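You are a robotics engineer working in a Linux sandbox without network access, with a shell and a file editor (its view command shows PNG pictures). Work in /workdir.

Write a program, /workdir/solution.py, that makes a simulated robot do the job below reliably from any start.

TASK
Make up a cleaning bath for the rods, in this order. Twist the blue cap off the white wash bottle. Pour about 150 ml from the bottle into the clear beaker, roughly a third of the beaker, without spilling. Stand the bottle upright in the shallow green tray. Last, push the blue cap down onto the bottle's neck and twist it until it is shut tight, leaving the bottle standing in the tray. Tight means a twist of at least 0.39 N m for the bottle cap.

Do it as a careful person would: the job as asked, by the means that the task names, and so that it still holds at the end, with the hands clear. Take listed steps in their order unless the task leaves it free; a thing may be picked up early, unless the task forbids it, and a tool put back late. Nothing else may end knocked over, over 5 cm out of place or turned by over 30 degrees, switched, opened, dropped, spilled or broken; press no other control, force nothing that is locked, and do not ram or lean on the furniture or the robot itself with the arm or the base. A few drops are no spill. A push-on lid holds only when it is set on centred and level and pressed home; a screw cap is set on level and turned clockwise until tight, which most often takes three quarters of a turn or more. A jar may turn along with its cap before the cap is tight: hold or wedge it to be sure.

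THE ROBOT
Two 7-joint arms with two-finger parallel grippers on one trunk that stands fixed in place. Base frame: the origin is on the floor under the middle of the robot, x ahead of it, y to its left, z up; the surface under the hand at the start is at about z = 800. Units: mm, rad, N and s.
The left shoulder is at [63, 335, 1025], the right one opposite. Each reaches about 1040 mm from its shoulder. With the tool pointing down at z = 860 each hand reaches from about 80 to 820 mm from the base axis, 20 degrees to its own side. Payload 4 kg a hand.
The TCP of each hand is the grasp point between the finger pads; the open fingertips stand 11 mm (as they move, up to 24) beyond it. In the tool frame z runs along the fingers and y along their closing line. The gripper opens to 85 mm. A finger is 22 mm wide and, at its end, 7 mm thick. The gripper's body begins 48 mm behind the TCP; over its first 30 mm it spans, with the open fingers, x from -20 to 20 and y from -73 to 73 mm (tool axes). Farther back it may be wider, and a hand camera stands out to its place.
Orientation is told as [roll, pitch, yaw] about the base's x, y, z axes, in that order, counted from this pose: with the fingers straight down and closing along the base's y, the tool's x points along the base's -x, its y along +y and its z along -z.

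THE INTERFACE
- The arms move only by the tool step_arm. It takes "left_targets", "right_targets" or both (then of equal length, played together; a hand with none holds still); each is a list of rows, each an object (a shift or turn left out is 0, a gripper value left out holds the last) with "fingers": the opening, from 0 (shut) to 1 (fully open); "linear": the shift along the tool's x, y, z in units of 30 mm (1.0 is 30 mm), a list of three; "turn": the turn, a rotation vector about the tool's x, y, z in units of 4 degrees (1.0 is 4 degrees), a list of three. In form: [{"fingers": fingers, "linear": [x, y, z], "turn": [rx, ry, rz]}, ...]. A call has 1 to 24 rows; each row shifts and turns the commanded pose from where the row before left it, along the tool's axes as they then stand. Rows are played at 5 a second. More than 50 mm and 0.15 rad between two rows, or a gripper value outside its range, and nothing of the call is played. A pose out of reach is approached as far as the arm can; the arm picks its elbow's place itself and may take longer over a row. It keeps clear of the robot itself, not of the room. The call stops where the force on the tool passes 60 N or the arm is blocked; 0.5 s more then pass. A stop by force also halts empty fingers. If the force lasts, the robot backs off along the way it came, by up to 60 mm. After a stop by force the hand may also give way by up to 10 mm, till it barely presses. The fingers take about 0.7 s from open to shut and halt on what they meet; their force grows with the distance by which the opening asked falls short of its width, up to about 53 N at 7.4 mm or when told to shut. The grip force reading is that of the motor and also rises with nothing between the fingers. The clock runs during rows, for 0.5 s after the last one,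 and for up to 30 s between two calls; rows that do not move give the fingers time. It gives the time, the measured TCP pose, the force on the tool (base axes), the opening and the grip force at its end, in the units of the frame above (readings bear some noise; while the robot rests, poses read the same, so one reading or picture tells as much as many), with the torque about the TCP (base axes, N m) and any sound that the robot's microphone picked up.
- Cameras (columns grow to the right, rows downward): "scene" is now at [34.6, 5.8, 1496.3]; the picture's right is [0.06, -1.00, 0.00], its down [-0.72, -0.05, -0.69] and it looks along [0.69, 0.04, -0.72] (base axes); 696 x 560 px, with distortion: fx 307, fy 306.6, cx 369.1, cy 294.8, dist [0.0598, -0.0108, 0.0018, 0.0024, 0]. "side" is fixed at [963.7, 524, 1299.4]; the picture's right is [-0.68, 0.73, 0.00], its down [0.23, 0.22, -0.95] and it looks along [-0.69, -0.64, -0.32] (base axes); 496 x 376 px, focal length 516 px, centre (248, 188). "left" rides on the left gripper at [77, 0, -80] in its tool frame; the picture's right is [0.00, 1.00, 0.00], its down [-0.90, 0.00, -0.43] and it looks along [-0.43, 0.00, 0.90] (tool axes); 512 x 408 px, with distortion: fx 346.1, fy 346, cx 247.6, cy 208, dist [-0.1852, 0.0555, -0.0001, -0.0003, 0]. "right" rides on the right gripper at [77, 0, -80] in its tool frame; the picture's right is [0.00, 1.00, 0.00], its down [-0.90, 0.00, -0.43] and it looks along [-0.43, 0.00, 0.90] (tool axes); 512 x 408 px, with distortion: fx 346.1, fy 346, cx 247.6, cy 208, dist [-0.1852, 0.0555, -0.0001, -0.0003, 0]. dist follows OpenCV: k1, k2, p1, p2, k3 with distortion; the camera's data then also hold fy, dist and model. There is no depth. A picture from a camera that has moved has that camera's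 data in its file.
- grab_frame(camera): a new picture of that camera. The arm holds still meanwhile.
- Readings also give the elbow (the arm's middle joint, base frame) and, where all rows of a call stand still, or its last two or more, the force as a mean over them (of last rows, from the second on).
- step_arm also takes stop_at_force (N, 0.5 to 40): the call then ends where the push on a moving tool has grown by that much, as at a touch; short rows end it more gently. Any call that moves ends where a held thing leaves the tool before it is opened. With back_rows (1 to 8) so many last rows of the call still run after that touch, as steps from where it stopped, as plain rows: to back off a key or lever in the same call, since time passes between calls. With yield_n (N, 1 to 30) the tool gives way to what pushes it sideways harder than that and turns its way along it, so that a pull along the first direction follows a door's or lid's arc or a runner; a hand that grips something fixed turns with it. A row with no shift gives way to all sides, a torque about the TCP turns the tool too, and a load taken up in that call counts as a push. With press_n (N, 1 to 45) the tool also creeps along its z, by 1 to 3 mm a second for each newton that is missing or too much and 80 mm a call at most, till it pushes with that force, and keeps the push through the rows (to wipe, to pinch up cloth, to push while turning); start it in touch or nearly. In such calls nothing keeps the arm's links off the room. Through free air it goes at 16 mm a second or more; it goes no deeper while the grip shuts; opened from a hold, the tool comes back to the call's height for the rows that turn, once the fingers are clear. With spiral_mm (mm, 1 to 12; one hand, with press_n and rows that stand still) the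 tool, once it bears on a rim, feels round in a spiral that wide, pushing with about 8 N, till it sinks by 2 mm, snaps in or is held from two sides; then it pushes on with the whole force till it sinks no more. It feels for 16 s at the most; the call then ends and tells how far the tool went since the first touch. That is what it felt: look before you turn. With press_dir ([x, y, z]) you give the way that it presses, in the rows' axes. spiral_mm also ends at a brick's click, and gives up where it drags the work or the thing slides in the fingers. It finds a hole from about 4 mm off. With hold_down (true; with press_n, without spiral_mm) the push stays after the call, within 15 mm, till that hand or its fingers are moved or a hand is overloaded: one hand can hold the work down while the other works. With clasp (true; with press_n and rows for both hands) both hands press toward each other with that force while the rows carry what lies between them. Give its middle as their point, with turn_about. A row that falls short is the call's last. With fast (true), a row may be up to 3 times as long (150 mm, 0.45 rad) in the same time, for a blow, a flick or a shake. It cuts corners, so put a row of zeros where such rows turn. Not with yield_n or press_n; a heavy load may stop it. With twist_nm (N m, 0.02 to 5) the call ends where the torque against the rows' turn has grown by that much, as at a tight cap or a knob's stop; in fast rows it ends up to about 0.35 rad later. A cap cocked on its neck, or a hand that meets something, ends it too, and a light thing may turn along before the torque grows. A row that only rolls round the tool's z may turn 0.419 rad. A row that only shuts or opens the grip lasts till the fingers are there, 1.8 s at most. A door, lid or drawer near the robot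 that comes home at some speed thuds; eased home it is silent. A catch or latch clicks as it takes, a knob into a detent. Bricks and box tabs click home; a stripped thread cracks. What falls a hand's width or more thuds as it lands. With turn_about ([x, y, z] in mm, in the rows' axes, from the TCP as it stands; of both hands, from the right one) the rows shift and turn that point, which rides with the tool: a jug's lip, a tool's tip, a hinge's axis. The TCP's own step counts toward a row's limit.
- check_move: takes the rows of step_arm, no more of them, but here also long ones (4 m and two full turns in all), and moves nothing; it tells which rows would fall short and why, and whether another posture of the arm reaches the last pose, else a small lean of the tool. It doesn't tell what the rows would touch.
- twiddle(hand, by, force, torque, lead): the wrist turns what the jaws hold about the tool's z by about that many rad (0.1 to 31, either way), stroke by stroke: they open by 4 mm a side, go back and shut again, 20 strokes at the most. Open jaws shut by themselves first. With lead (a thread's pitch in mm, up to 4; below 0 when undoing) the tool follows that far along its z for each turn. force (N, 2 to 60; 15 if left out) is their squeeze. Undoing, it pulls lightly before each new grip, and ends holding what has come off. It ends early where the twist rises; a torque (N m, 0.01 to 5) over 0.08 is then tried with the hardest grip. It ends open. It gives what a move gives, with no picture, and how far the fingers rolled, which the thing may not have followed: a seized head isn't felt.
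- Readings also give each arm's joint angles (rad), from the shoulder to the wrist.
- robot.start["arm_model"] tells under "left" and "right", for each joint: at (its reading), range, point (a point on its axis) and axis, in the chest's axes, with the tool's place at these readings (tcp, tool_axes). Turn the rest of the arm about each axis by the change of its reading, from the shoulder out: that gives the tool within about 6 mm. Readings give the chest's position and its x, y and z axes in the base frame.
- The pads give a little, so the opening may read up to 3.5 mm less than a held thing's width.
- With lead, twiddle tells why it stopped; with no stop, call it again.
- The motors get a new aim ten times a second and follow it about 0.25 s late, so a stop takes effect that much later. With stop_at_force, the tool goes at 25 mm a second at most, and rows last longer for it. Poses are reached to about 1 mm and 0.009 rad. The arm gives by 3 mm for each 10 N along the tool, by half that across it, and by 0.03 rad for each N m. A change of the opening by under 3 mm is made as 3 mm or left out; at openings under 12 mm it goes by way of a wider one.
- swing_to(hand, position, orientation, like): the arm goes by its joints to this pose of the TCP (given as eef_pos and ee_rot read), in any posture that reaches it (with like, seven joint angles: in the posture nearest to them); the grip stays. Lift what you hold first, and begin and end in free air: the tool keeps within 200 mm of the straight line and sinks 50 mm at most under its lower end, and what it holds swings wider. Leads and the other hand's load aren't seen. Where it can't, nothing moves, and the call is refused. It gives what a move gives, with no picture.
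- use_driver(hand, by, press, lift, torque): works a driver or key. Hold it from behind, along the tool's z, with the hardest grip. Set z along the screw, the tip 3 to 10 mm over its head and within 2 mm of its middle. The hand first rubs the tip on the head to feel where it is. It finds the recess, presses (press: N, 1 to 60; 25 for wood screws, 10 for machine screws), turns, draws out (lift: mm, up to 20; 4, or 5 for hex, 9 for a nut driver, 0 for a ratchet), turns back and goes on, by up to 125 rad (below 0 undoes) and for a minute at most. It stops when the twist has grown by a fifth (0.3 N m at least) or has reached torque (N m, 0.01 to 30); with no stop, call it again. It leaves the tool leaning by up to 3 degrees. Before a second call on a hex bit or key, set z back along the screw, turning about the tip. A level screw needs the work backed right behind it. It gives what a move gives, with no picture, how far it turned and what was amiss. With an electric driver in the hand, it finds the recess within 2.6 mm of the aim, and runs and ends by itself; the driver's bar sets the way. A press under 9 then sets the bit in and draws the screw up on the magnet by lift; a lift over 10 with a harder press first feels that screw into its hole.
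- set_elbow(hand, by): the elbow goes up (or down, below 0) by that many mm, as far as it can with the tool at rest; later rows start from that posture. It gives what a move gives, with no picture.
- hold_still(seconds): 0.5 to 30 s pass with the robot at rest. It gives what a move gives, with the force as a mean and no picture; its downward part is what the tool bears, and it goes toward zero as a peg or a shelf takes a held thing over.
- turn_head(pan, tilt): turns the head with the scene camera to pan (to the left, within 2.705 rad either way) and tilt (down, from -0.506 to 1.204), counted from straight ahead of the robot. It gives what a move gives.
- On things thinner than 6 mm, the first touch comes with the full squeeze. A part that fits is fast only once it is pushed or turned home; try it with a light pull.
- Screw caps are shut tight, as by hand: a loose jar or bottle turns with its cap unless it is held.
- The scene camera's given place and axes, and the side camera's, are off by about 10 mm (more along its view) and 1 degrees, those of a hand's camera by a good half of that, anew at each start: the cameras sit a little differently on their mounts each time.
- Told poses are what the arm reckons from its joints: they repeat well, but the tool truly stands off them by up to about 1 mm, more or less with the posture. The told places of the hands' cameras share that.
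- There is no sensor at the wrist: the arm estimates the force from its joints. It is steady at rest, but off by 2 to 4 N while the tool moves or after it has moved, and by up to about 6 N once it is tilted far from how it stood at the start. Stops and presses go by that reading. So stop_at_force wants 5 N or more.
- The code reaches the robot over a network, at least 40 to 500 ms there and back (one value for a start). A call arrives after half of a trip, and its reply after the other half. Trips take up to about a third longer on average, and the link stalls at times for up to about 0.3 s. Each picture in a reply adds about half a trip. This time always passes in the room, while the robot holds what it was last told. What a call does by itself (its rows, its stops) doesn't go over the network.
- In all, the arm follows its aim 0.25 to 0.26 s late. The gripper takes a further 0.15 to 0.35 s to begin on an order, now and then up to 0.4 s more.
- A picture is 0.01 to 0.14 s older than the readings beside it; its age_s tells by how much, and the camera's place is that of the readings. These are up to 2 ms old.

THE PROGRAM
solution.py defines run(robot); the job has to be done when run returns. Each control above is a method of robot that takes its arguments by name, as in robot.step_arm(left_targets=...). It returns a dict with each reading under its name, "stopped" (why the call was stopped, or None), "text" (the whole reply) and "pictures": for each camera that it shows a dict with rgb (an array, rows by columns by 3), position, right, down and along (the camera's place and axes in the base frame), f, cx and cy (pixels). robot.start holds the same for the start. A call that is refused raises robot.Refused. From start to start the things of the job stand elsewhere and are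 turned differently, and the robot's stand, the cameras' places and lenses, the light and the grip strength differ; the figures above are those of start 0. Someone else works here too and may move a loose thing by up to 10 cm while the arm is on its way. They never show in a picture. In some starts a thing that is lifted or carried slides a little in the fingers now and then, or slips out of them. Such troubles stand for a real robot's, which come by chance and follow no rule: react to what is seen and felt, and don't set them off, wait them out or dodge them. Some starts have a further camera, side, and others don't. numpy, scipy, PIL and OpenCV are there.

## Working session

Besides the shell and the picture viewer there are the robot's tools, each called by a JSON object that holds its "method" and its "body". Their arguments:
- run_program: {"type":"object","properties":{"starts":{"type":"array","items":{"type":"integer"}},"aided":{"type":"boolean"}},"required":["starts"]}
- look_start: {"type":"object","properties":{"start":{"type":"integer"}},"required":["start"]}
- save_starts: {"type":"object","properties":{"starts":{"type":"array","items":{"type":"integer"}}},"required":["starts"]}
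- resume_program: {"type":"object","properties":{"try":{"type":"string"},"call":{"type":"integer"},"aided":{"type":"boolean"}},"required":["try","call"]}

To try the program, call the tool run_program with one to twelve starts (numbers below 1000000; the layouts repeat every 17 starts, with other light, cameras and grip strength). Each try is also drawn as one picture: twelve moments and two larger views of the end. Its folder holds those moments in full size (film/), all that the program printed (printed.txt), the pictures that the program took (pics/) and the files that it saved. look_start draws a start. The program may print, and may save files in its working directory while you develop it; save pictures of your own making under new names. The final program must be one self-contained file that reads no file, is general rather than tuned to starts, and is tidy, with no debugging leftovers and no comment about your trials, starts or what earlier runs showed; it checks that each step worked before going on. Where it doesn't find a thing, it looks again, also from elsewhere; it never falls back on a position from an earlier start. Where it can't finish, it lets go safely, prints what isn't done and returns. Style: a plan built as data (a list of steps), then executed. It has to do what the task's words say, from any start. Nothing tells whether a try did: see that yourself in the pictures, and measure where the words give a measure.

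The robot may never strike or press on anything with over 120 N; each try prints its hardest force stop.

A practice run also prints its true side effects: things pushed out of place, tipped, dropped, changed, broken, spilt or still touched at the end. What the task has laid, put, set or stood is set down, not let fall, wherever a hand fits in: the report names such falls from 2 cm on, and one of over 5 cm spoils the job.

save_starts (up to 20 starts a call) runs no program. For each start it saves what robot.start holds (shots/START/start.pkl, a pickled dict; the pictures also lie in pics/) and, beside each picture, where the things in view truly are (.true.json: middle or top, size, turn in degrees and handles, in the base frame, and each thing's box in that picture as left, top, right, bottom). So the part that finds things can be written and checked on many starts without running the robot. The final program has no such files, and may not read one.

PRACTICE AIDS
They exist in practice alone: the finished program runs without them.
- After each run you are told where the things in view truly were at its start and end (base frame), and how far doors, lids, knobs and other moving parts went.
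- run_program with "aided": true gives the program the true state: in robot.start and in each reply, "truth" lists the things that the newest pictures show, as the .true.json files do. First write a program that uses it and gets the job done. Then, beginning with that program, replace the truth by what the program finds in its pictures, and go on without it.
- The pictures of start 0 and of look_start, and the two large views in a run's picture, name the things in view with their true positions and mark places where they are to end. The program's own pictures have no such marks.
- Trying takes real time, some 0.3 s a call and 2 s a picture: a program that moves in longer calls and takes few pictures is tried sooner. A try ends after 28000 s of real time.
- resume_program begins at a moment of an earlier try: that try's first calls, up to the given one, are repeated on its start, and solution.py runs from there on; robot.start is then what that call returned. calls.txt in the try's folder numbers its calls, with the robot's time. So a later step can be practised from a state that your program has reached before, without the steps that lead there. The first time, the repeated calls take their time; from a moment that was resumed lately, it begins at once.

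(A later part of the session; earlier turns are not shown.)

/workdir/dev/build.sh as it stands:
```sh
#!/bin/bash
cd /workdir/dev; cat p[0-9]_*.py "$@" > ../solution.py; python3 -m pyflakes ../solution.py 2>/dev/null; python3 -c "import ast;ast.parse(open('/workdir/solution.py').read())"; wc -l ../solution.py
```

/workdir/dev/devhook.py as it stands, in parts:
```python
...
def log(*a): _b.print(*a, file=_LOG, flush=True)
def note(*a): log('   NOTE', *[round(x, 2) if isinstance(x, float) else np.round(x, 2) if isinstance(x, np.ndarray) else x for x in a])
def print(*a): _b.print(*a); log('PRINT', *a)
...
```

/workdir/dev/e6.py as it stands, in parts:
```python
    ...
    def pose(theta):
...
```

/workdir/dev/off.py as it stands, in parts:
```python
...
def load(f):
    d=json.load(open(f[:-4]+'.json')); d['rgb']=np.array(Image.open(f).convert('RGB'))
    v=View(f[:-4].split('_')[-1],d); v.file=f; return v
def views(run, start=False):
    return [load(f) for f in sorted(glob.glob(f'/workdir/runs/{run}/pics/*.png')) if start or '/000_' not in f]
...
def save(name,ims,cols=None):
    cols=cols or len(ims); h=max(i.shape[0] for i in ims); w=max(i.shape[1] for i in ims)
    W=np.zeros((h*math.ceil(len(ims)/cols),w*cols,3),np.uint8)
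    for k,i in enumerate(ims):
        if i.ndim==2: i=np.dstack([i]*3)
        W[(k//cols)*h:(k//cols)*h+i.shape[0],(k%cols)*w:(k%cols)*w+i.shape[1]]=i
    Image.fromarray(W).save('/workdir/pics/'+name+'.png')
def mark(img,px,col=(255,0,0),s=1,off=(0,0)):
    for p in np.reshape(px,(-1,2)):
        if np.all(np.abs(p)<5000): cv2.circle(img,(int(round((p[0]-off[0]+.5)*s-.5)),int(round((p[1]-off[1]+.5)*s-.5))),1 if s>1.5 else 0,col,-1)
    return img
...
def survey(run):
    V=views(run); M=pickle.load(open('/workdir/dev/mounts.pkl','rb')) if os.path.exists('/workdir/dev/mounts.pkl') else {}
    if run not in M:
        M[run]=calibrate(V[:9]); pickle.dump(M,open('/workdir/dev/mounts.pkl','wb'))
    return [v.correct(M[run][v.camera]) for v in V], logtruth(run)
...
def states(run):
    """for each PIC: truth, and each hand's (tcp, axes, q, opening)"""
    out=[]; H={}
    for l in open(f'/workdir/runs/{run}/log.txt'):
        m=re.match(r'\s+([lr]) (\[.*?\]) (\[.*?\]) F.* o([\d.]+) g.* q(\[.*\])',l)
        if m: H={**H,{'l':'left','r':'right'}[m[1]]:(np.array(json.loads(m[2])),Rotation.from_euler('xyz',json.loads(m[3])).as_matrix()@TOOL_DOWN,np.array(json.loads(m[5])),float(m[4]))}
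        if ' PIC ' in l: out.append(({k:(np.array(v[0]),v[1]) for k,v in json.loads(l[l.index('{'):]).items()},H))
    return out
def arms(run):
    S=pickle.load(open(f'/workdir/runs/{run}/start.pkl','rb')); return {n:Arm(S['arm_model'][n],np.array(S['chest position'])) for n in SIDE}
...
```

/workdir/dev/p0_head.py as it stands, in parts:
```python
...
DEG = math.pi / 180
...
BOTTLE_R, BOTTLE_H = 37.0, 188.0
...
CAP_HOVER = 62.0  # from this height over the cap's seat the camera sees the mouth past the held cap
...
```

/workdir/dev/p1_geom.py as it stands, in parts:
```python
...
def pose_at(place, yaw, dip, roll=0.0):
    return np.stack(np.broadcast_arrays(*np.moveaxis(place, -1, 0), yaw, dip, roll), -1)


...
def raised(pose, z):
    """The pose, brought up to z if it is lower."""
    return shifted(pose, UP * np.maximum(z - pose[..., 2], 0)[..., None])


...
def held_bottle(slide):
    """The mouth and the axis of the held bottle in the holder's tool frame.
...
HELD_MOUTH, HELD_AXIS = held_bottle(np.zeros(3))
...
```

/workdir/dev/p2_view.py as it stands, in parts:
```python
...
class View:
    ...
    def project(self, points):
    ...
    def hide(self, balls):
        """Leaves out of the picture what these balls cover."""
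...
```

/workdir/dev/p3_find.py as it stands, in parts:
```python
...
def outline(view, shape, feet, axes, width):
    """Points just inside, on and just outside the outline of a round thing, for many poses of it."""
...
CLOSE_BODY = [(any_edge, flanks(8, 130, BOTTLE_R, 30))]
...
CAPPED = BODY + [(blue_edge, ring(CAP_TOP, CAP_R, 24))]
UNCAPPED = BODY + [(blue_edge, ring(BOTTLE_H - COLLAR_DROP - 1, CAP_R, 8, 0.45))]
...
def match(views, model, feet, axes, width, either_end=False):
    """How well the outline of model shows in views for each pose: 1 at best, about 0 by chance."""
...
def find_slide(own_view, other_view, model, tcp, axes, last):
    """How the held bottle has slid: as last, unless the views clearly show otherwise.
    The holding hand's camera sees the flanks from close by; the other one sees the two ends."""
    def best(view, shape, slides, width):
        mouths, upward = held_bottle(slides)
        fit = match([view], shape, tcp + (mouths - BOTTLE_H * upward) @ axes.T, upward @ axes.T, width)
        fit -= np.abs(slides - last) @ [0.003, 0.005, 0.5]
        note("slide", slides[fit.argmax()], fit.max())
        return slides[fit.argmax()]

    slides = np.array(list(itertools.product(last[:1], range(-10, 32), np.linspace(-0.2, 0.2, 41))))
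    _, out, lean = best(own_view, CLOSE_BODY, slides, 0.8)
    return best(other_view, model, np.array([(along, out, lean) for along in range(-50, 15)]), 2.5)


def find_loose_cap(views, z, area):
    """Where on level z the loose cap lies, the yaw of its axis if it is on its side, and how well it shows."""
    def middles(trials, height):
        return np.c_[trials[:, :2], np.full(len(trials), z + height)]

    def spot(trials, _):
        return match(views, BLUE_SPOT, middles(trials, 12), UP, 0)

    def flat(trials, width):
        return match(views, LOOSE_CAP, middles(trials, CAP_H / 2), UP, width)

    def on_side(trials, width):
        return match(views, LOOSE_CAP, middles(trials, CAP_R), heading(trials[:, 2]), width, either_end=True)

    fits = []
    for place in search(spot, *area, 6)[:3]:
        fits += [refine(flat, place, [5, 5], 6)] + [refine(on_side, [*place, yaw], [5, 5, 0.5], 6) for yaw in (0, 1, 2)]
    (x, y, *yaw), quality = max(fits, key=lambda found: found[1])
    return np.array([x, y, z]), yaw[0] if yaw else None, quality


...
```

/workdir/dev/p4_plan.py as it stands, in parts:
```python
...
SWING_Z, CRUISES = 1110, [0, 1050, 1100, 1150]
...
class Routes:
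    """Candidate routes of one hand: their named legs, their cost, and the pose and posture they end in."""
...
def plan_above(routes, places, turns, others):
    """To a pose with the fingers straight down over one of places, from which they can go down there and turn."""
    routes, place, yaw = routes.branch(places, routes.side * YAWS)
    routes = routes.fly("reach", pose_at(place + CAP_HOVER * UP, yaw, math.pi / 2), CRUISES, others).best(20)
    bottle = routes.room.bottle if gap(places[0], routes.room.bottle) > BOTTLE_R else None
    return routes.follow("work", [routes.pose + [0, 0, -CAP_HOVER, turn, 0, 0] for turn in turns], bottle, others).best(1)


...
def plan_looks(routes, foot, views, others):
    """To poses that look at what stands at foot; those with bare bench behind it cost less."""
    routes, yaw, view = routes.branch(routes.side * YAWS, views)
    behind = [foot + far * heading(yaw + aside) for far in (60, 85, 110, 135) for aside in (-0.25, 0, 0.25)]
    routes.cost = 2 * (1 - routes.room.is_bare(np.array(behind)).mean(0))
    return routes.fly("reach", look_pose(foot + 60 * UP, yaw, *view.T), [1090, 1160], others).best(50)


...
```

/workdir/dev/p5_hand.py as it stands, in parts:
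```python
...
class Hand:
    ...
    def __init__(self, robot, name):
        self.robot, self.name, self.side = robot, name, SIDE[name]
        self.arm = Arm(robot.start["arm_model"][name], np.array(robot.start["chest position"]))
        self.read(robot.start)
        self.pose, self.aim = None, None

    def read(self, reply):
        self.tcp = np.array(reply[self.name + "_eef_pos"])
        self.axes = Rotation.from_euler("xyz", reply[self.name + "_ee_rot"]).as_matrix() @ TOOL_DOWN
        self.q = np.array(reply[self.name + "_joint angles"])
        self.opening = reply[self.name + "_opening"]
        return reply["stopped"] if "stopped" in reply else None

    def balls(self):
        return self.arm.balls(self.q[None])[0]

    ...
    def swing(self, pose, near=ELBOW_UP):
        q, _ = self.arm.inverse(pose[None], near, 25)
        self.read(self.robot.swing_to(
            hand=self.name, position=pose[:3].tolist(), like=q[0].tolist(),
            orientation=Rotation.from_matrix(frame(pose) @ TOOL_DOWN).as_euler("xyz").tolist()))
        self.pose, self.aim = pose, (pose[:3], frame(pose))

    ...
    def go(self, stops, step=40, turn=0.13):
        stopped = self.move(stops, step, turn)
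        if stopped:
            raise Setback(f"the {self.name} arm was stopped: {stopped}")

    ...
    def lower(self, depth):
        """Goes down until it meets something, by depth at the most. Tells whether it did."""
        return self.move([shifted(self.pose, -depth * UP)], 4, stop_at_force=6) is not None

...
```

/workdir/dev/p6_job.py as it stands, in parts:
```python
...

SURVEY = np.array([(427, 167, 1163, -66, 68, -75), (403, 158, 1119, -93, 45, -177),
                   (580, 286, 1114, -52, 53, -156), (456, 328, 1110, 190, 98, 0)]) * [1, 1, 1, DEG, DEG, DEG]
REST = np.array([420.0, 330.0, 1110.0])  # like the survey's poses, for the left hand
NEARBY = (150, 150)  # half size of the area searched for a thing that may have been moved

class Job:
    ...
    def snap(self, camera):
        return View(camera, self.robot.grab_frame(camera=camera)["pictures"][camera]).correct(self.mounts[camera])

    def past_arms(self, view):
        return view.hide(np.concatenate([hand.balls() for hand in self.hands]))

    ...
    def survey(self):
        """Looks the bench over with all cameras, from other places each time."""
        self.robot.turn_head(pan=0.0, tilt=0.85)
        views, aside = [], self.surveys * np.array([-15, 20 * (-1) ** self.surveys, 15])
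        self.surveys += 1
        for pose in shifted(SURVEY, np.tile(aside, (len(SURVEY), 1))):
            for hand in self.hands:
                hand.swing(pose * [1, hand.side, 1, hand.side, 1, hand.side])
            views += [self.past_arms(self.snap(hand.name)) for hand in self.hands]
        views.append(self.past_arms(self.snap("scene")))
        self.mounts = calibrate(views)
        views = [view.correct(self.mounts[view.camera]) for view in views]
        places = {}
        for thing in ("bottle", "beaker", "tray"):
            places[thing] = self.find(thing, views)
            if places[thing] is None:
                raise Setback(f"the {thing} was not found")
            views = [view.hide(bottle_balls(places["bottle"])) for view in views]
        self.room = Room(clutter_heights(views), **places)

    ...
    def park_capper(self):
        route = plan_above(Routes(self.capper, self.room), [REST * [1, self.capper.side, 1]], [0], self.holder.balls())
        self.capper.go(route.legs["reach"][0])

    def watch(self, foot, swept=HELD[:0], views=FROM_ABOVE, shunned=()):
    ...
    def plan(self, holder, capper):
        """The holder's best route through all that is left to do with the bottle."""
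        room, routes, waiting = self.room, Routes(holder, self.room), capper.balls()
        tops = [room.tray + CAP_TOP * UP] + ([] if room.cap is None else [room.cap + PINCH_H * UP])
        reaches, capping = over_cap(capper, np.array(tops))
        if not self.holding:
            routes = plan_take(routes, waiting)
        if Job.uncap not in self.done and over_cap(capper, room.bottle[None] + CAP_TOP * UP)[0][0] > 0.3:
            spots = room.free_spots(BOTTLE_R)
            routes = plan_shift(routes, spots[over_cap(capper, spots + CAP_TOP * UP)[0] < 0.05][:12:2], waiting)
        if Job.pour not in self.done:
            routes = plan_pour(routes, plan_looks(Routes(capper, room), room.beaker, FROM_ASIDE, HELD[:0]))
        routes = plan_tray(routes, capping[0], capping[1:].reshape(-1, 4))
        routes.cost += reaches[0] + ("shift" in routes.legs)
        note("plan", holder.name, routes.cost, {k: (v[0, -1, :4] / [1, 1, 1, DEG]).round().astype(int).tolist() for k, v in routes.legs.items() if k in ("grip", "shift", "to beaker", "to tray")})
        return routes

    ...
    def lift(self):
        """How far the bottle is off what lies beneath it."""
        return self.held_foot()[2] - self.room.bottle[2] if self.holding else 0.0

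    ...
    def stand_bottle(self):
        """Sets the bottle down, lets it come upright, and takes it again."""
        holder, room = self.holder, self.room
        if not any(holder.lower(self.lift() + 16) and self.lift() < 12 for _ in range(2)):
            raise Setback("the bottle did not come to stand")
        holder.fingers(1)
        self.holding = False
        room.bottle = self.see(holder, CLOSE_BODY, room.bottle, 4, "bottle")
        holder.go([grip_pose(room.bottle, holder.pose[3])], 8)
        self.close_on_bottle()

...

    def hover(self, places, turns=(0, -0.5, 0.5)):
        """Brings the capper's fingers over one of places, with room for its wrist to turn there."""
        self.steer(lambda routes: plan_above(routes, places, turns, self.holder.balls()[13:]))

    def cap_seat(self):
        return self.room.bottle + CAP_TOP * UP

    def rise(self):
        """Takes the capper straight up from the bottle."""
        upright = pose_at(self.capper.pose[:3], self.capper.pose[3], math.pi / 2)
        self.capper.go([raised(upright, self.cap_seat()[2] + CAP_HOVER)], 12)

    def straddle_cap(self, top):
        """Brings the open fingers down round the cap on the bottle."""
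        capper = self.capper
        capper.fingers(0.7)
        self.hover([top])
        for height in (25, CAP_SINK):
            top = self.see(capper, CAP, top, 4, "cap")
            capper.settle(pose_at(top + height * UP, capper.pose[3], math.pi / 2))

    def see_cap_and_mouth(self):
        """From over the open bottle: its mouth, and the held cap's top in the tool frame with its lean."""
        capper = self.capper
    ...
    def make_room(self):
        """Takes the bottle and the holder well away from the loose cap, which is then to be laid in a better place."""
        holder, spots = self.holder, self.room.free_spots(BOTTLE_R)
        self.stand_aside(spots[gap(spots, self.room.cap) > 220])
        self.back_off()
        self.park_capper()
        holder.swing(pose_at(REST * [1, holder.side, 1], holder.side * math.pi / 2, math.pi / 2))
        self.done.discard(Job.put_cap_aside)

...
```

```bash
cd /workdir; for r in 022_start41 022_start42; do grep -v "PIC\|hold_still\|PRINT" runs/$r/log.txt | tail -16 | cut -c1-175 | grep -v '>>'; done; python3 - <<'E'
import pickle
S=pickle.load(open('/workdir/runs/022_start41/start.pkl','rb')); print(S['arm_model']['left']['range'])
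E
```

```text
      l [447.3, -5.9, 1015.8] [-0.001, -0.003, -1.569] F[-2.2, -0.6, -0.5] Tz-0.05 o59.2 g0.0 q[0.94, 0.52, 0.39, 1.29, -0.2, 1.37, -2.13]
   NOTE see cap [447.2   -5.72 991.  ] 0.79
52 step_arm 102.0 {'left_targets': 2}    
      l [447.2, -4.9, 994.0] [-0.001, -0.003, -1.569] F[-1.7, -1.3, -0.9] Tz0.03 o59.2 g0.0 q[0.94, 0.53, 0.39, 1.34, -0.2, 1.31, -2.12]
53 step_arm 102.8 {'left_targets': 1}    
      l [447.2, -6.3, 995.6] [0.0, -0.003, -1.569] F[-0.8, -0.2, -1.1] Tz-0.04 o59.2 g0.0 q[0.94, 0.53, 0.39, 1.33, -0.2, 1.31, -2.12]
54 twiddle 153.3 {'hand': 'left', 'by': -12.0, 'force': 50, 'lead': -4.0} STOP it has come off its thread and is still held  -7.522 
      l [446.6, -5.4, 1006.1] [-0.005, 0.001, -0.342] F[-0.7, -0.5, -1.8] Tz-0.15 o37.2 g64.2 q[1.26, 0.66, 1.04, 1.33, -0.57, 1.46, -3.06]
55 step_arm 154.7 {'left_targets': 4}    
      l [447.0, -5.6, 1053.3] [0.002, 0.0, -0.342] F[-2.1, -0.4, -1.4] Tz-0.11 o37.2 g63.9 q[1.28, 0.66, 1.14, 1.21, -0.59, 1.61, -3.06]
   NOTE cap and mouth [448.41  -5.19 988.  ] 0.91 [-1.28  0.79  5.81 -0.  ] 0.7
   NOTE by way of rest
57 step_arm 156.9 {'right_targets': 3}    
      r [448.5, -5.0, 895.2] [0.003, -1.135, 1.565] F[2.1, -0.2, 2.6] Tz-0.07 o85.2 g0.1 q[-0.13, 0.82, -0.34, 2.05, -1.45, 0.89, -0.36]
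   NOTE by way of rest
cpu 19.241067689
      l [474.2, 3.7, 1015.9] [0.0, 0.0, -1.573] F[-0.3, 0.4, 2.2] Tz0.02 o59.2 g0.1 q[0.83, 0.55, 0.29, 1.22, -0.15, 1.39, -2.12]
   NOTE see cap [474.75   4.08 991.  ] 0.77
37 step_arm 75.3 {'left_targets': 2}    
      l [474.7, 3.5, 994.3] [0.0, 0.0, -1.573] F[1.3, 1.1, 1.7] Tz-0.06 o59.2 g0.0 q[0.83, 0.56, 0.29, 1.27, -0.16, 1.33, -2.11]
38 step_arm 76.1 {'left_targets': 1}    
      l [474.9, 4.7, 996.2] [0.002, 0.0, -1.573] F[0.3, 1.7, 1.0] Tz-0.12 o59.2 g0.1 q[0.83, 0.56, 0.29, 1.27, -0.16, 1.33, -2.11]
39 twiddle 125.2 {'hand': 'left', 'by': -12.0, 'force': 50, 'lead': -4.0} STOP it has come off its thread and is still held  -7.522 
      l [473.9, 4.9, 1006.3] [-0.007, 0.003, -0.342] F[1.2, 1.7, 0.5] Tz-0.16 o37.2 g56.6 q[1.14, 0.66, 0.93, 1.26, -0.52, 1.46, -3.06]
40 step_arm 126.8 {'left_targets': 5}    
      l [473.4, 4.2, 1052.7] [0.0, 0.002, -0.342] F[0.5, -0.9, -0.7] Tz-0.06 o37.2 g56.9 q[1.16, 0.66, 1.04, 1.14, -0.56, 1.61, -3.06]
   NOTE cap and mouth [475.61   3.75 988.  ] 0.91 [-3.11  0.4   5.76  0.01] 0.79
   NOTE by way of rest
42 step_arm 128.8 {'right_targets': 3}    
      r [473.8, 6.3, 894.7] [0.004, -1.136, 1.567] F[-2.6, 4.1, 1.8] Tz-0.25 o85.2 g0.1 q[-0.18, 0.87, -0.45, 1.95, 1.78, -0.81, 2.67]
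   NOTE by way of rest
cpu 16.62876215
[[-3.05433, 3.05433], [-2.19911, 2.19911], [-3.05433, 3.05433], [0.03491, 2.53073], [-3.05433, 3.05433], [-2.04204, 2.04204], [-3.05433, 3.05433]]
```

```bash
cd /workdir/dev; python3 - <<'E'
s=open('p6_job.py').read()
def rep(a,b,n=1):
    global s
    assert s.count(a)>=1,a
    s=s.replace(a,b)
rep('''        if not any(holder.lower(self.lift() + 16) and self.lift() < 12 for _ in range(2)):
''','''        if not holder.lower(self.lift() + 25) or self.lift() > 6 and not holder.lower(self.lift() + 16):
''')
rep('''        route = plan_above(Routes(self.capper, self.room), [REST * [1, self.capper.side, 1]], [0], self.holder.balls())
        self.capper.go(route.legs["reach"][0])
''','''        capper = self.capper
        try:
            route = plan_above(Routes(capper, self.room), [capper.at_rest.pose[:3]], [0], self.holder.balls())
            capper.go(route.legs["reach"][0])
        except NoWay:
            note("parks by swing")
            capper.go([raised(capper.pose, SWING_Z + 50)], 25)
            capper.swing(capper.at_rest.pose)
''')
rep('''        views.append(self.past_arms(self.snap("scene")))
''','''        views.append(self.past_arms(self.snap("scene")))
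        for hand in self.hands:
            hand.at_rest = copy.copy(hand)
''')
rep('REST = np.array([420.0, 330.0, 1110.0])  # like the survey\'s poses, for the left hand\n','')
rep('''SURVEY = np.array(''','''# The left hand's poses for looking the bench over; the last one is where it rests.
SURVEY = np.array(''')
rep("holder.swing(pose_at(REST * [1, holder.side, 1], holder.side * math.pi / 2, math.pi / 2))","holder.swing(holder.at_rest.pose)")
rep("plan_looks(Routes(capper, room), room.beaker","plan_looks(Routes(capper.at_rest, room), room.beaker")
rep('''        """Takes the capper straight up from the bottle."""
        upright = pose_at(self.capper.pose[:3], self.capper.pose[3], math.pi / 2)
        self.capper.go([raised(upright, self.cap_seat()[2] + CAP_HOVER)], 12)
''','''        """Takes the capper straight up from the bottle, and unwinds its wrist if that is near its end."""
        capper = self.capper
        above = raised(pose_at(capper.pose[:3], capper.pose[3], math.pi / 2), self.cap_seat()[2] + CAP_HOVER)
        unwind = capper.side * (capper.q[6] - np.clip(capper.q[6], -2.3, 2.3))
        capper.go([above, above + [0, 0, 0, unwind, 0, 0]], 12)
''')
rep("def hover(self, places, turns=(0, -0.5, 0.5)):","def hover(self, places, turns=(0, -1.1, 1.1)):")
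open('p6_job.py','w').write(s)
s=open('p5_hand.py').read()
rep("self.pose, self.aim = None, None","self.pose = self.aim = self.at_rest = None")
open('p5_hand.py','w').write(s)
E
./build.sh devhook.py; grep -h -A1 " twiddle " ../runs/02[01]*/log.txt | grep -v "^--" | paste - - | sed -E 's/STOP.{40}[^-0-9]*//; s/F\[.*q/q/' | cut -c1-200 | head -12;  grep -h -B1 " twiddle " ../runs/02[01]*/log.txt | grep -o "^ *[lr] .*" | sed -E 's/F\[.*q/q/' | head -12
```

```text
1607 ../solution.py
48 twiddle 153.2 {'hand': 'left', 'by': -12.0, 'force': 50, 'lead': -4.0} -6.999 	      l [478.1, -68.0, 1005.6] [0.009, -0.005, -0.859] q[1.0, 0.7, 0.53, 1.03, -0.33, 1.48, -2.84]
153 twiddle 310.8 {'hand': 'left', 'by': 10.0, 'force': 30, 'torque': 0.6, 'lead': 4.0} 1.239 	      l [529.5, 69.8, 1004.7] [0.003, -0.001, 0.023] q[0.09, 0.72, -0.87, 1.18, 0.54, 1.47, 2.24]
39 twiddle 121.9 {'hand': 'right', 'by': -12.0, 'force': 50, 'lead': -4.0} -5.428 	      r [526.0, -188.3, 1003.4] [0.002, -0.003, 0.45] q[-0.24, 0.63, -0.96, 1.38, 0.51, 1.38, 2.88]
144 twiddle 319.2 {'hand': 'right', 'by': 10.0, 'force': 30, 'torque': 0.6, 'lead': 4.0} 1.501 	      r [392.7, -173.8, 1004.7] [0.007, 0.0, 2.362] q[0.29, 0.2, -0.18, 1.78, 0.04, 1.18, -1.26]
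46 twiddle 122.7 {'hand': 'right', 'by': -12.0, 'force': 50, 'lead': -4.0} -5.428 	      r [569.3, -10.9, 1002.9] [0.002, -0.005, 0.45] q[0.32, 0.82, -0.65, 0.87, 0.46, 1.55, 2.79]
47 twiddle 116.4 {'hand': 'right', 'by': -12.0, 'force': 50, 'lead': -4.0} -5.428 	      r [569.9, -10.7, 1003.7] [-0.002, -0.002, 0.452] q[0.32, 0.83, -0.65, 0.86, 0.46, 1.56, 2.8]
148 twiddle 280.8 {'hand': 'right', 'by': 10.0, 'force': 30, 'torque': 0.6, 'lead': 4.0} 1.169 	      r [421.3, -115.2, 1004.7] [0.001, 0.023, 1.052] q[0.72, 0.32, 0.24, 1.62, -0.07, 1.24, -2.55]
49 twiddle 126.1 {'hand': 'right', 'by': -12.0, 'force': 50, 'lead': -4.0} -5.428 	      r [479.5, 18.4, 1003.9] [0.004, 0.0, 0.712] q[0.29, 0.74, -0.85, 1.14, 0.53, 1.48, 2.8]
152 twiddle 305.5 {'hand': 'right', 'by': 10.0, 'force': 30, 'torque': 0.6, 'lead': 4.0} 1.501 	      r [562.4, -111.1, 1005.2] [-0.005, 0.003, 2.074] q[0.56, 0.6, 0.28, 1.17, -0.16, 1.39, -1.36]
46 twiddle 114.6 {'hand': 'right', 'by': -12.0, 'force': 50, 'lead': -4.0} -5.428 	      r [543.7, -101.0, 1003.0] [-0.01, 0.005, 0.452] q[0.08, 0.68, -0.74, 1.18, 0.45, 1.44, 2.83]
151 twiddle 299.0 {'hand': 'right', 'by': 10.0, 'force': 30, 'torque': 0.6, 'lead': 4.0} 1.379 	      r [296.5, -155.3, 1004.3] [0.014, -0.002, -1.827] q[0.28, 0.03, -0.37, 1.98, 0.02, 1.13, 0.65]
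      l [478.8, -69.7, 995.5] [0.002, -0.002, -1.569] q[0.95, 0.7, 0.41, 1.04, -0.26, 1.45, -2.17]
      l [528.9, 71.1, 1005.1] [0.009, -0.003, 1.569] q[0.23, 0.64, -0.53, 1.18, 0.31, 1.41, 0.85]
      r [526.8, -188.5, 994.7] [0.0, -0.002, 1.31] q[0.48, 0.47, 0.29, 1.43, -0.14, 1.26, -2.0]
      r [393.2, -173.5, 1005.1] [0.002, -0.002, 2.876] q[0.21, 0.2, -0.27, 1.78, 0.06, 1.17, -0.77]
      r [571.0, -11.4, 994.4] [-0.002, 0.0, 1.309] q[0.76, 0.78, 0.5, 0.91, -0.34, 1.52, -2.2]
      r [569.0, -9.6, 995.2] [0.0, -0.004, 1.311] q[0.76, 0.78, 0.5, 0.92, -0.34, 1.52, -2.2]
      r [422.0, -115.9, 1005.3] [0.007, 0.0, 2.614] q[0.5, 0.31, -0.04, 1.62, 0.02, 1.22, -1.08]
      r [479.6, 18.6, 995.3] [0.002, -0.003, 1.571] q[0.91, 0.62, 0.42, 1.2, -0.24, 1.38, -2.08]
      r [562.8, -111.4, 1005.3] [-0.005, 0.002, 2.613] q[0.5, 0.6, 0.17, 1.16, -0.1, 1.39, -0.87]
      r [542.6, -99.7, 994.8] [-0.002, 0.004, 1.311] q[0.74, 0.61, 0.55, 1.24, -0.3, 1.37, -2.05]
      r [296.7, -154.6, 1004.9] [-0.005, 0.002, 1.827] q[0.32, 0.03, -0.32, 1.97, 0.01, 1.14, -1.96]
```

{"method": "run_program", "body": {"starts": [0,41,42], "aided": true}}

```text
start 0: the program ran to its end; ended at 377 s after 198 calls; force stops 0; side effects: none; picture: runs/023_start0/film.png
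truly, at the start (base frame, mm): tool wash bottle middle [663.0, 4.0, 894.0], turned 134.0 degrees; cleaning beaker middle [425.0, 145.0, 855.0], turned -22.0 degrees; green rod tray top [423.0, -112.0, 804.0], turned -90.0 degrees; carbide rod blank middle [419.0, -376.0, 894.0], turned -180.0 degrees; carbide rod blank middle [335.0, -376.0, 894.0], turned -180.0 degrees; carbide rod blank middle [335.0, -418.0, 894.0], turned -110.0 degrees; oil felt tin middle [316.0, 180.0, 808.0], turned -180.0 degrees; carbide rod blank middle [335.0, -460.0, 894.0], turned -40.0 degrees; green rod tray middle [423.0, -112.0, 808.0], turned -90.0 degrees; bottle cap middle [663.0, 4.0, 983.0], turned 134.0 degrees; aluminium rod pallet middle [382.0, -418.0, 833.0], turned -180.0 degrees; felt oiling block middle [326.0, 300.0, 812.0], turned -165.0 degrees; ruby tipped master pin middle [275.0, -450.0, 852.0], turned -180.0 degrees; master pin stand middle [275.0, -450.0, 820.0], turned -180.0 degrees; bench brush middle [517.0, 397.0, 822.0], turned -160.0 degrees
truly, at the end (base frame, mm): tool wash bottle middle [422.0, -115.0, 903.0], turned 106.0 degrees; cleaning beaker middle [425.0, 145.0, 855.0], turned -22.0 degrees; green rod tray top [423.0, -112.0, 804.0], turned -90.0 degrees; bottle cap middle [422.0, -115.0, 992.0], turned -66.0 degrees; carbide rod blank middle [335.0, -376.0, 894.0], turned -180.0 degrees; carbide rod blank middle [419.0, -376.0, 894.0], turned -180.0 degrees; carbide rod blank middle [335.0, -418.0, 894.0], turned -110.0 degrees; carbide rod blank middle [335.0, -460.0, 894.0], turned -40.0 degrees; green rod tray middle [423.0, -112.0, 808.0], turned -90.0 degrees; aluminium rod pallet middle [382.0, -418.0, 833.0], turned -180.0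 degrees; ruby tipped master pin middle [275.0, -450.0, 852.0], turned -180.0 degrees; master pin stand middle [275.0, -450.0, 820.0], turned -180.0 degrees; oil felt tin middle [316.0, 180.0, 808.0], turned -180.0 degrees; steel setting block middle [682.0, -232.0, 811.0], turned -180.0 degrees
truly, parts that move: station power selector turns from 0 (shut) to 60 (open) degrees: 60 at the start, 60 to 60 on the way, 60 at the end; station emergency stop slides from 0 (shut) to 6 (open) mm: 0 at the start, 0 to 0 on the way, 0 at the end; demagnetiser lid turns from 0 (shut) to 105 (open) degrees: -0 at the start, -0 to -0 on the way, -0 at the end; reset button slides from 0 (shut) to 4 (open) mm: -0 at the start, -0 to -0 on the way, -0 at the end; demag button slides from 0 (shut) to 4 (open) mm: -0 at the start, -0 to -0 on the way, -0 at the end; stop button slides from 0 (shut) to 4 (open) mm: -0 at the start, -0 to -0 on the way, -0 at the end; blow button slides from 0 (shut) to 4 (open) mm: -0 at the start, -0 to -0 on the way, -0 at the end
Setback in 'twist the cap off the bottle': the bottle has slid in the fingers
Done, with about 153 ml in the beaker.

start 41: the program ran to its end; ended at 336 s after 207 calls; force stops 0; side effects: none; picture: runs/023_start41/film.png
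truly, at the start (base frame, mm): tool wash bottle middle [559.0, -232.0, 894.0], turned 133.0 degrees; cleaning beaker middle [594.0, -85.0, 855.0], turned -115.0 degrees; green rod tray top [376.0, -158.0, 804.0], turned -175.0 degrees; carbide rod blank middle [469.0, -426.0, 894.0], turned -180.0 degrees; carbide rod blank middle [385.0, -426.0, 894.0], turned -180.0 degrees; carbide rod blank middle [385.0, -468.0, 894.0], turned -110.0 degrees; carbide rod blank middle [385.0, -510.0, 894.0], turned -40.0 degrees; bottle cap middle [559.0, -232.0, 983.0], turned 133.0 degrees; aluminium rod pallet middle [432.0, -468.0, 833.0], turned -180.0 degrees; ruby tipped master pin middle [325.0, -500.0, 852.0], turned -180.0 degrees; master pin stand middle [325.0, -500.0, 820.0], turned -180.0 degrees; green rod tray middle [376.0, -158.0, 808.0], turned -175.0 degrees; oil felt tin middle [330.0, -22.0, 808.0], turned -180.0 degrees; felt oiling block middle [340.0, 98.0, 812.0], turned -165.0 degrees; steel setting block middle [732.0, -282.0, 811.0], turned -180.0 degrees
truly, at the end (base frame, mm): tool wash bottle middle [374.0, -158.0, 903.0], turned 166.0 degrees; cleaning beaker middle [594.0, -85.0, 855.0], turned -115.0 degrees; green rod tray top [376.0, -158.0, 804.0], turned -175.0 degrees; bottle cap middle [374.0, -158.0, 992.0], turned 50.0 degrees; carbide rod blank middle [385.0, -426.0, 894.0], turned -180.0 degrees; carbide rod blank middle [469.0, -426.0, 894.0], turned -180.0 degrees; green rod tray middle [376.0, -158.0, 808.0], turned -175.0 degrees; carbide rod blank middle [385.0, -468.0, 894.0], turned -110.0 degrees; carbide rod blank middle [385.0, -510.0, 894.0], turned -40.0 degrees; aluminium rod pallet middle [432.0, -468.0, 833.0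], turned -180.0 degrees; oil felt tin middle [330.0, -22.0, 808.0], turned -180.0 degrees; ruby tipped master pin middle [325.0, -500.0, 852.0], turned -180.0 degrees; master pin stand middle [325.0, -500.0, 820.0], turned -180.0 degrees; felt oiling block middle [340.0, 98.0, 812.0], turned -165.0 degrees; steel setting block middle [732.0, -282.0, 811.0], turned -180.0 degrees
truly, parts that move: station power selector turns from 0 (shut) to 60 (open) degrees: 60 at the start, 60 to 60 on the way, 60 at the end; ink pad lid turns from 0 (shut) to 180 (open) degrees: 180 at the start, 180 to 180 on the way, 180 at the end; demagnetiser lid turns from 0 (shut) to 105 (open) degrees: -0 at the start, -0 to -0 on the way, -0 at the end
Setback in 'twist the cap off the bottle': the bottle has slid in the fingers
Done, with about 155 ml in the beaker.

start 42: the program ran to its end; ended at 315 s after 183 calls; force stops 0; side effects: none; picture: runs/023_start42/film.png
truly, at the start (base frame, mm): tool wash bottle middle [475.0, 4.0, 894.0], turned -8.0 degrees; cleaning beaker middle [644.0, 136.0, 855.0], turned -61.0 degrees; green rod tray top [468.0, 153.0, 804.0], turned 93.0 degrees; bottle cap middle [475.0, 4.0, 983.0], turned -8.0 degrees; carbide rod blank middle [335.0, -326.0, 894.0], turned 180.0 degrees; carbide rod blank middle [419.0, -326.0, 894.0], turned 180.0 degrees; oil felt tin middle [280.0, 299.0, 808.0], turned 180.0 degrees; carbide rod blank middle [335.0, -368.0, 894.0], turned -110.0 degrees; green rod tray middle [468.0, 153.0, 808.0], turned 93.0 degrees
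truly, at the end (base frame, mm): tool wash bottle middle [469.0, 153.0, 903.0], turned 20.0 degrees; cleaning beaker middle [644.0, 136.0, 855.0], turned -61.0 degrees; green rod tray top [468.0, 153.0, 804.0], turned 93.0 degrees; bottle cap middle [469.0, 153.0, 992.0], turned -67.0 degrees; green rod tray middle [468.0, 153.0, 808.0], turned 93.0 degrees; station power selector middle [838.0, 200.0, 895.0], turned to 60.0 degrees (shut 0.0, open 60.0); bench brush middle [517.0, 447.0, 822.0], turned -160.0 degrees; oil felt tin middle [280.0, 299.0, 808.0], turned 180.0 degrees; steel setting block middle [682.0, -182.0, 811.0], turned 180.0 degrees; felt oiling block middle [290.0, 419.0, 812.0], turned -165.0 degrees
truly, parts that move: station power selector turns from 0 (shut) to 60 (open) degrees: 60 at the start, 60 to 60 on the way, 60 at the end; demag button slides from 0 (shut) to 4 (open) mm: -0 at the start, -0 to -0 on the way, -0 at the end; reset button slides from 0 (shut) to 4 (open) mm: -0 at the start, -0 to -0 on the way, -0 at the end; stop button slides from 0 (shut) to 4 (open) mm: -0 at the start, -0 to -0 on the way, -0 at the end; blow button slides from 0 (shut) to 4 (open) mm: -0 at the start, -0 to -0 on the way, -0 at the end; demagnetiser lid turns from 0 (shut) to 105 (open) degrees: -0 at the start, -0 to -0 on the way, -0 at the end; ink pad lid turns from 0 (shut) to 180 (open) degrees: 180 at the start, 180 to 180 on the way, 180 at the end
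Done, with about 161 ml in the beaker.
```

```bash
cd /workdir; ./sl 023_start0 023_start41 023_start42; for r in 023_start0 023_start41 023_start42; do W=90 ./lg $r | grep " pour \|height\|turned\|twiddled\|rest\|swing" | tr '\n' ';'; echo; done
```

```text
023_start0 [0:-0,-0>-1,-1,0] [0:-1,-1>-1,0,0] [0:-39,5>-33,-2,-5] [0:-1,1>-2,-1,0] [0:-1,1>-2,1,-1] [0:-0,1>-4,0,-1] [53:-1,1>-4,1,1] [56:-1,1>-3,1,1] [59:-1,1>1,3,1] [62:-1,0>-2,3,1] [65:-2,0>1,0,-1] [68:-1,1>-4,2,1] [71:-1,1>-5,1,0] [74:-2,0>1,5,-1] [77:-1,-0>-1,1,1] [80:-1,-0>-2,2,0] [83:-1,1>-1,2,1] [85:-2,0>-1,2,0] [85:-1,0>-2,2,1] [0:-0,1>-1,0,0] [0:-0,1>-2,0,0] [0:0,-0>-2,-1,0] [0:-1,0>-2,0,-1]
023_start41 [0:-37,9>-33,5,-4] [0:-1,2>-2,0,0] [0:-0,2>0,1,1] [0:-0,1>-3,1,1] [0:-1,2>1,0,0] [0:-0,2>-5,1,0] [0:-0,2>-5,1,1] [53:-1,2>-1,4,0] [56:-0,2>0,4,0] [59:-0,2>0,3,0] [62:-0,2>-1,-2,-3] [65:-1,2>-1,-1,-3] [68:-0,2>0,-1,-2] [71:-0,2>0,0,1] [74:-0,2>-1,1,2] [77:-0,2>-1,1,3] [80:-1,2>0,1,2] [83:-1,2>-3,1,2] [85:-0,1>-4,2,2] [85:-1,2>0,1,1] [0:-1,1>0,2,1] [0:-1,2>0,2,1] [0:-1,2>-1,2,1] [0:-1,2>-8,3,5]
023_start42 [0:-0,-0>0,1,0] [0:0,-0>0,1,1] [0:0,-1>0,0,1] [53:-0,0>0,-2,2] [56:-0,-0>0,-2,1] [59:-0,-0>1,-2,1] [62:-0,0>1,1,1] [65:-0,0>1,-2,1] [68:-0,-0>1,-2,1] [71:-0,0>1,-2,1] [74:0,0>1,3,2] [77:0,0>1,3,3] [80:0,-1>1,3,5] [83:0,-0>1,5,5] [85:-0,-0>2,-3,2] [86:1,-0>1,-3,1] [0:1,0>1,2,2] [0:-0,0>0,3,3] [0:-1,1>0,3,1] [0:0,-0>0,3,2]
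 pour 80.0 24.43 24.43; pour 83.0 83.47 83.47; pour 85.0 134.36 134.36; pour 85.47 156.75 156.75; pour 85.47 152.68 152.68; height 7.33; height 7.23; height 5.32; turned [-0.17 -0.5 7.17] -0.0 3.14 False; twiddled the twist at the wrist rose to the torque asked for 4.64;
 pour 80.0 34.61 34.61; pour 83.0 83.47 83.47; pour 85.0 134.36 134.36; pour 85.47 152.68 152.68; pour 85.47 154.72 154.72; height 5.91; height 5.8; height 3.8; turned [1.56 0.26 3.5 ] -0.0 3.14 False; twiddled the twist at the wrist rose to the torque asked for 4.38;
 pour 80.0 30.54 30.54; pour 83.0 85.5 85.5; pour 84.93 128.25 128.25; pour 85.59 158.79 158.79; pour 85.59 160.82 160.82; height 13.61; height 3.82; height 1.55; turned [ 0.99 0.4 10.36] -0.02 3.14 False; twiddled the twist at the wrist rose to the torque asked for 4.35;
```

```bash
cd /workdir/dev; cat > t40.py <<'E'
def note(*a): pass
exec(open('/workdir/dev/off.py').read())
def own(run):
    V,_=survey(run); ST=states(run); n=0; k=0
    for l in open(f'/workdir/runs/{run}/log.txt'):
        if ' PIC ' in l: n+=1; cam=l.split()[3]
        if 'NOTE slide' in l:
            k+=1
            if k%2: continue
            T,H=ST[n-1]; tcp,ax,q,o=H[cam]
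            if 'bottle' not in T: T=ST[n-2][0]
            c=(T['bottle'][0]-tcp)@ax
            yield V[n-1],V[n-2],tcp,ax,T['bottle'][1],c@HELD_AXIS+1,c@np.cross([0,1,0],HELD_AXIS)+2,H
if __name__=='__main__':
  ims=[]
  for run,idx in (('023_start42',(2,4,11,13)),('023_start41',(0,7,10,23))):
    L=list(own(run))
    for i in idx:
        v,_,tcp,ax,tilt,al,out,H=L[i]; m,u=held_bottle(np.array([[0.,out,0]]))
        im=v.rgb.copy(); mark(im,v.project(outline(v,CLOSE_BODY[0][1],tcp+(m-188*u)@ax.T,u@ax.T,0)[1]),s=1.0001)
        for p in v.project(outline(v,CLOSE_BODY[0][1],tcp+(m-188*u)@ax.T,u@ax.T,0)[1])[0]: cv2.circle(im,tuple(p.round().astype(int).tolist()),1,(255,0,0),-1)
        ims.append(cv2.resize(im,None,fx=.8,fy=.8,interpolation=cv2.INTER_AREA))
  save('m',ims,4)
E
python3 t40.py
```

```text
(no output)
```

View /workdir/pics/m.png

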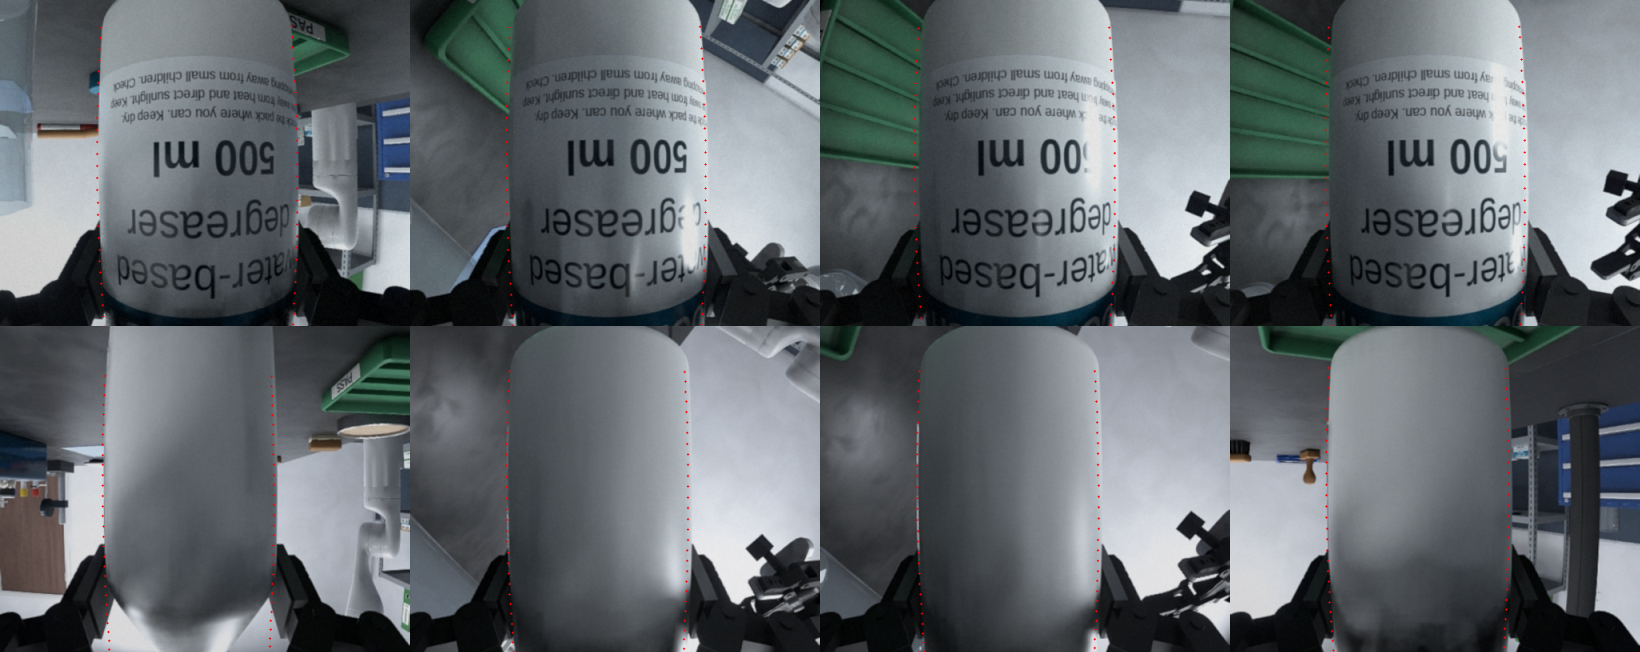

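```bash
cd /workdir/dev; python3 - <<'E'
s=open('p3_find.py').read()
a=s.index("    def best(view, shape, slides, width):"); b=s.index("def find_loose_cap")
s=s[:a]+'''    def best(view, shape, slides, width):
        mouths, upward = held_bottle(slides)
        feet = tcp + (mouths - BOTTLE_H * upward) @ axes.T
        fit = np.max([match([view], shape, feet + aside * axes[:, 1], upward @ axes.T, width)
                      for aside in np.linspace(-2, 2, 7)], 0) - np.abs(slides - last) @ [0.003, 0.012, 1.2]
        note("slide", slides[fit.argmax()], fit.max())
        return slides[fit.argmax()]

    slides = np.array(list(itertools.product(last[:1], range(-10, 32), np.linspace(-0.2, 0.2, 21))))
    _, out, lean = best(own_view, CLOSE_BODY, slides, 0.8)
    return best(other_view, model, np.array([(along, out, lean) for along in range(-50, 15)]), 2.5)


'''+s[b:]
open('p3_find.py','w').write(s)
E
cat > t41.py <<'E'
exec(open('/workdir/dev/t40.py').read().split("if __name__")[0])
for run in sys.argv[1:]:
    s=run; last=np.zeros(3); A=arms(run); t=time.time(); pa=0
    for v,o,tcp,ax,tilt,al,out,H in own(run):
        o.hide(np.concatenate([A[m].balls(H[m][2][None])[0] for m in H]))
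        if pa<-20 and al>-10: last=np.zeros(3)
        pa=al
        last=e=find_slide(v,o,UNCAPPED if al>-10 else CAPPED,tcp,ax,last)
        s+=f" [{al:.0f},{out:.0f}>{e[0]:.0f},{e[1]:.0f},{e[2]/DEG:.0f}]"
    print(s,time.time()-t)
E
python3 t41.py 023_start0 023_start41 023_start42 022_start0
```

```text
023_start0 [-0,-0>-3,-1,0] [-1,-1>-3,-1,0] [-39,5>-38,4,0] [-1,1>-1,0,0] [-1,1>-1,2,0] [-0,1>-1,2,0] [-1,1>-2,1,0] [-1,1>0,1,0] [-1,1>0,1,0] [-1,0>0,0,0] [-2,0>1,0,0] [-1,1>-1,1,0] [-1,1>-4,1,0] [-2,0>-4,1,0] [-1,-0>-2,1,0] [-1,-0>-2,1,0] [-1,1>-2,1,0] [-2,0>-2,1,0] [-1,0>-2,1,0] [-0,1>0,1,0] [-0,1>0,2,1] [0,-0>0,2,1] [-1,0>1,2,1] 6.590618371963501
023_start41 [-37,9>-39,7,0] [-1,2>-3,0,0] [-0,2>-4,0,0] [-0,1>2,0,0] [-1,2>-4,0,0] [-0,2>-4,1,0] [-0,2>-4,0,0] [-1,2>-1,0,0] [-0,2>0,1,0] [-0,2>0,1,0] [-0,2>-1,1,0] [-1,2>-1,1,0] [-0,2>-1,1,0] [-0,2>0,1,0] [-0,2>-1,1,0] [-0,2>-2,1,0] [-1,2>-1,1,0] [-1,2>0,1,0] [-0,1>0,1,0] [-1,2>0,1,0] [-1,1>-1,0,0] [-1,2>0,0,0] [-1,2>-2,0,0] [-1,2>-5,0,0] 5.148279666900635
023_start42 [-0,-0>0,0,0] [0,-0>0,0,0] [0,-1>0,0,0] [-0,0>0,0,0] [-0,-0>0,0,0] [-0,-0>1,0,0] [-0,0>1,0,-1] [-0,0>2,0,-1] [-0,-0>2,0,-1] [-0,0>2,0,-1] [0,0>2,0,-1] [0,0>1,1,0] [0,-1>2,-1,0] [0,-0>1,0,0] [-0,-0>1,0,0] [1,-0>1,0,0] [1,0>1,1,0] [-0,0>1,2,0] [-1,1>1,2,0] [0,-0>1,1,0] 4.783609867095947
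022_start0 [-1,0>-3,0,0] [-1,0>-2,0,0] [-37,12>-50,0,1] [-37,11>-46,0,1] [-37,11>-49,1,3] [-36,11>-48,0,3] [-37,11>-46,3,3] [-38,11>-47,2,3] [-36,12>-42,3,7] [-37,11>-42,3,7] [-37,11>-40,6,7] [-37,12>-40,6,8] [-37,11>-50,6,8] [-37,12>-50,7,8] [-37,11>-50,6,8] [-37,11>-50,9,8] [-37,12>-50,10,8] [-36,12>-50,10,8] [-37,12>-50,10,8] [-37,11>-50,10,9] [-36,11>-50,11,10] 5.25827169418335
```

```bash
cd /workdir/dev; sed -i 's/if not holder.lower(self.lift() + 25) or/if not holder.lower(max(self.lift(), 0) + 25) or/' p6_job.py; ./build.sh devhook.py
```

```text
1608 ../solution.py
```

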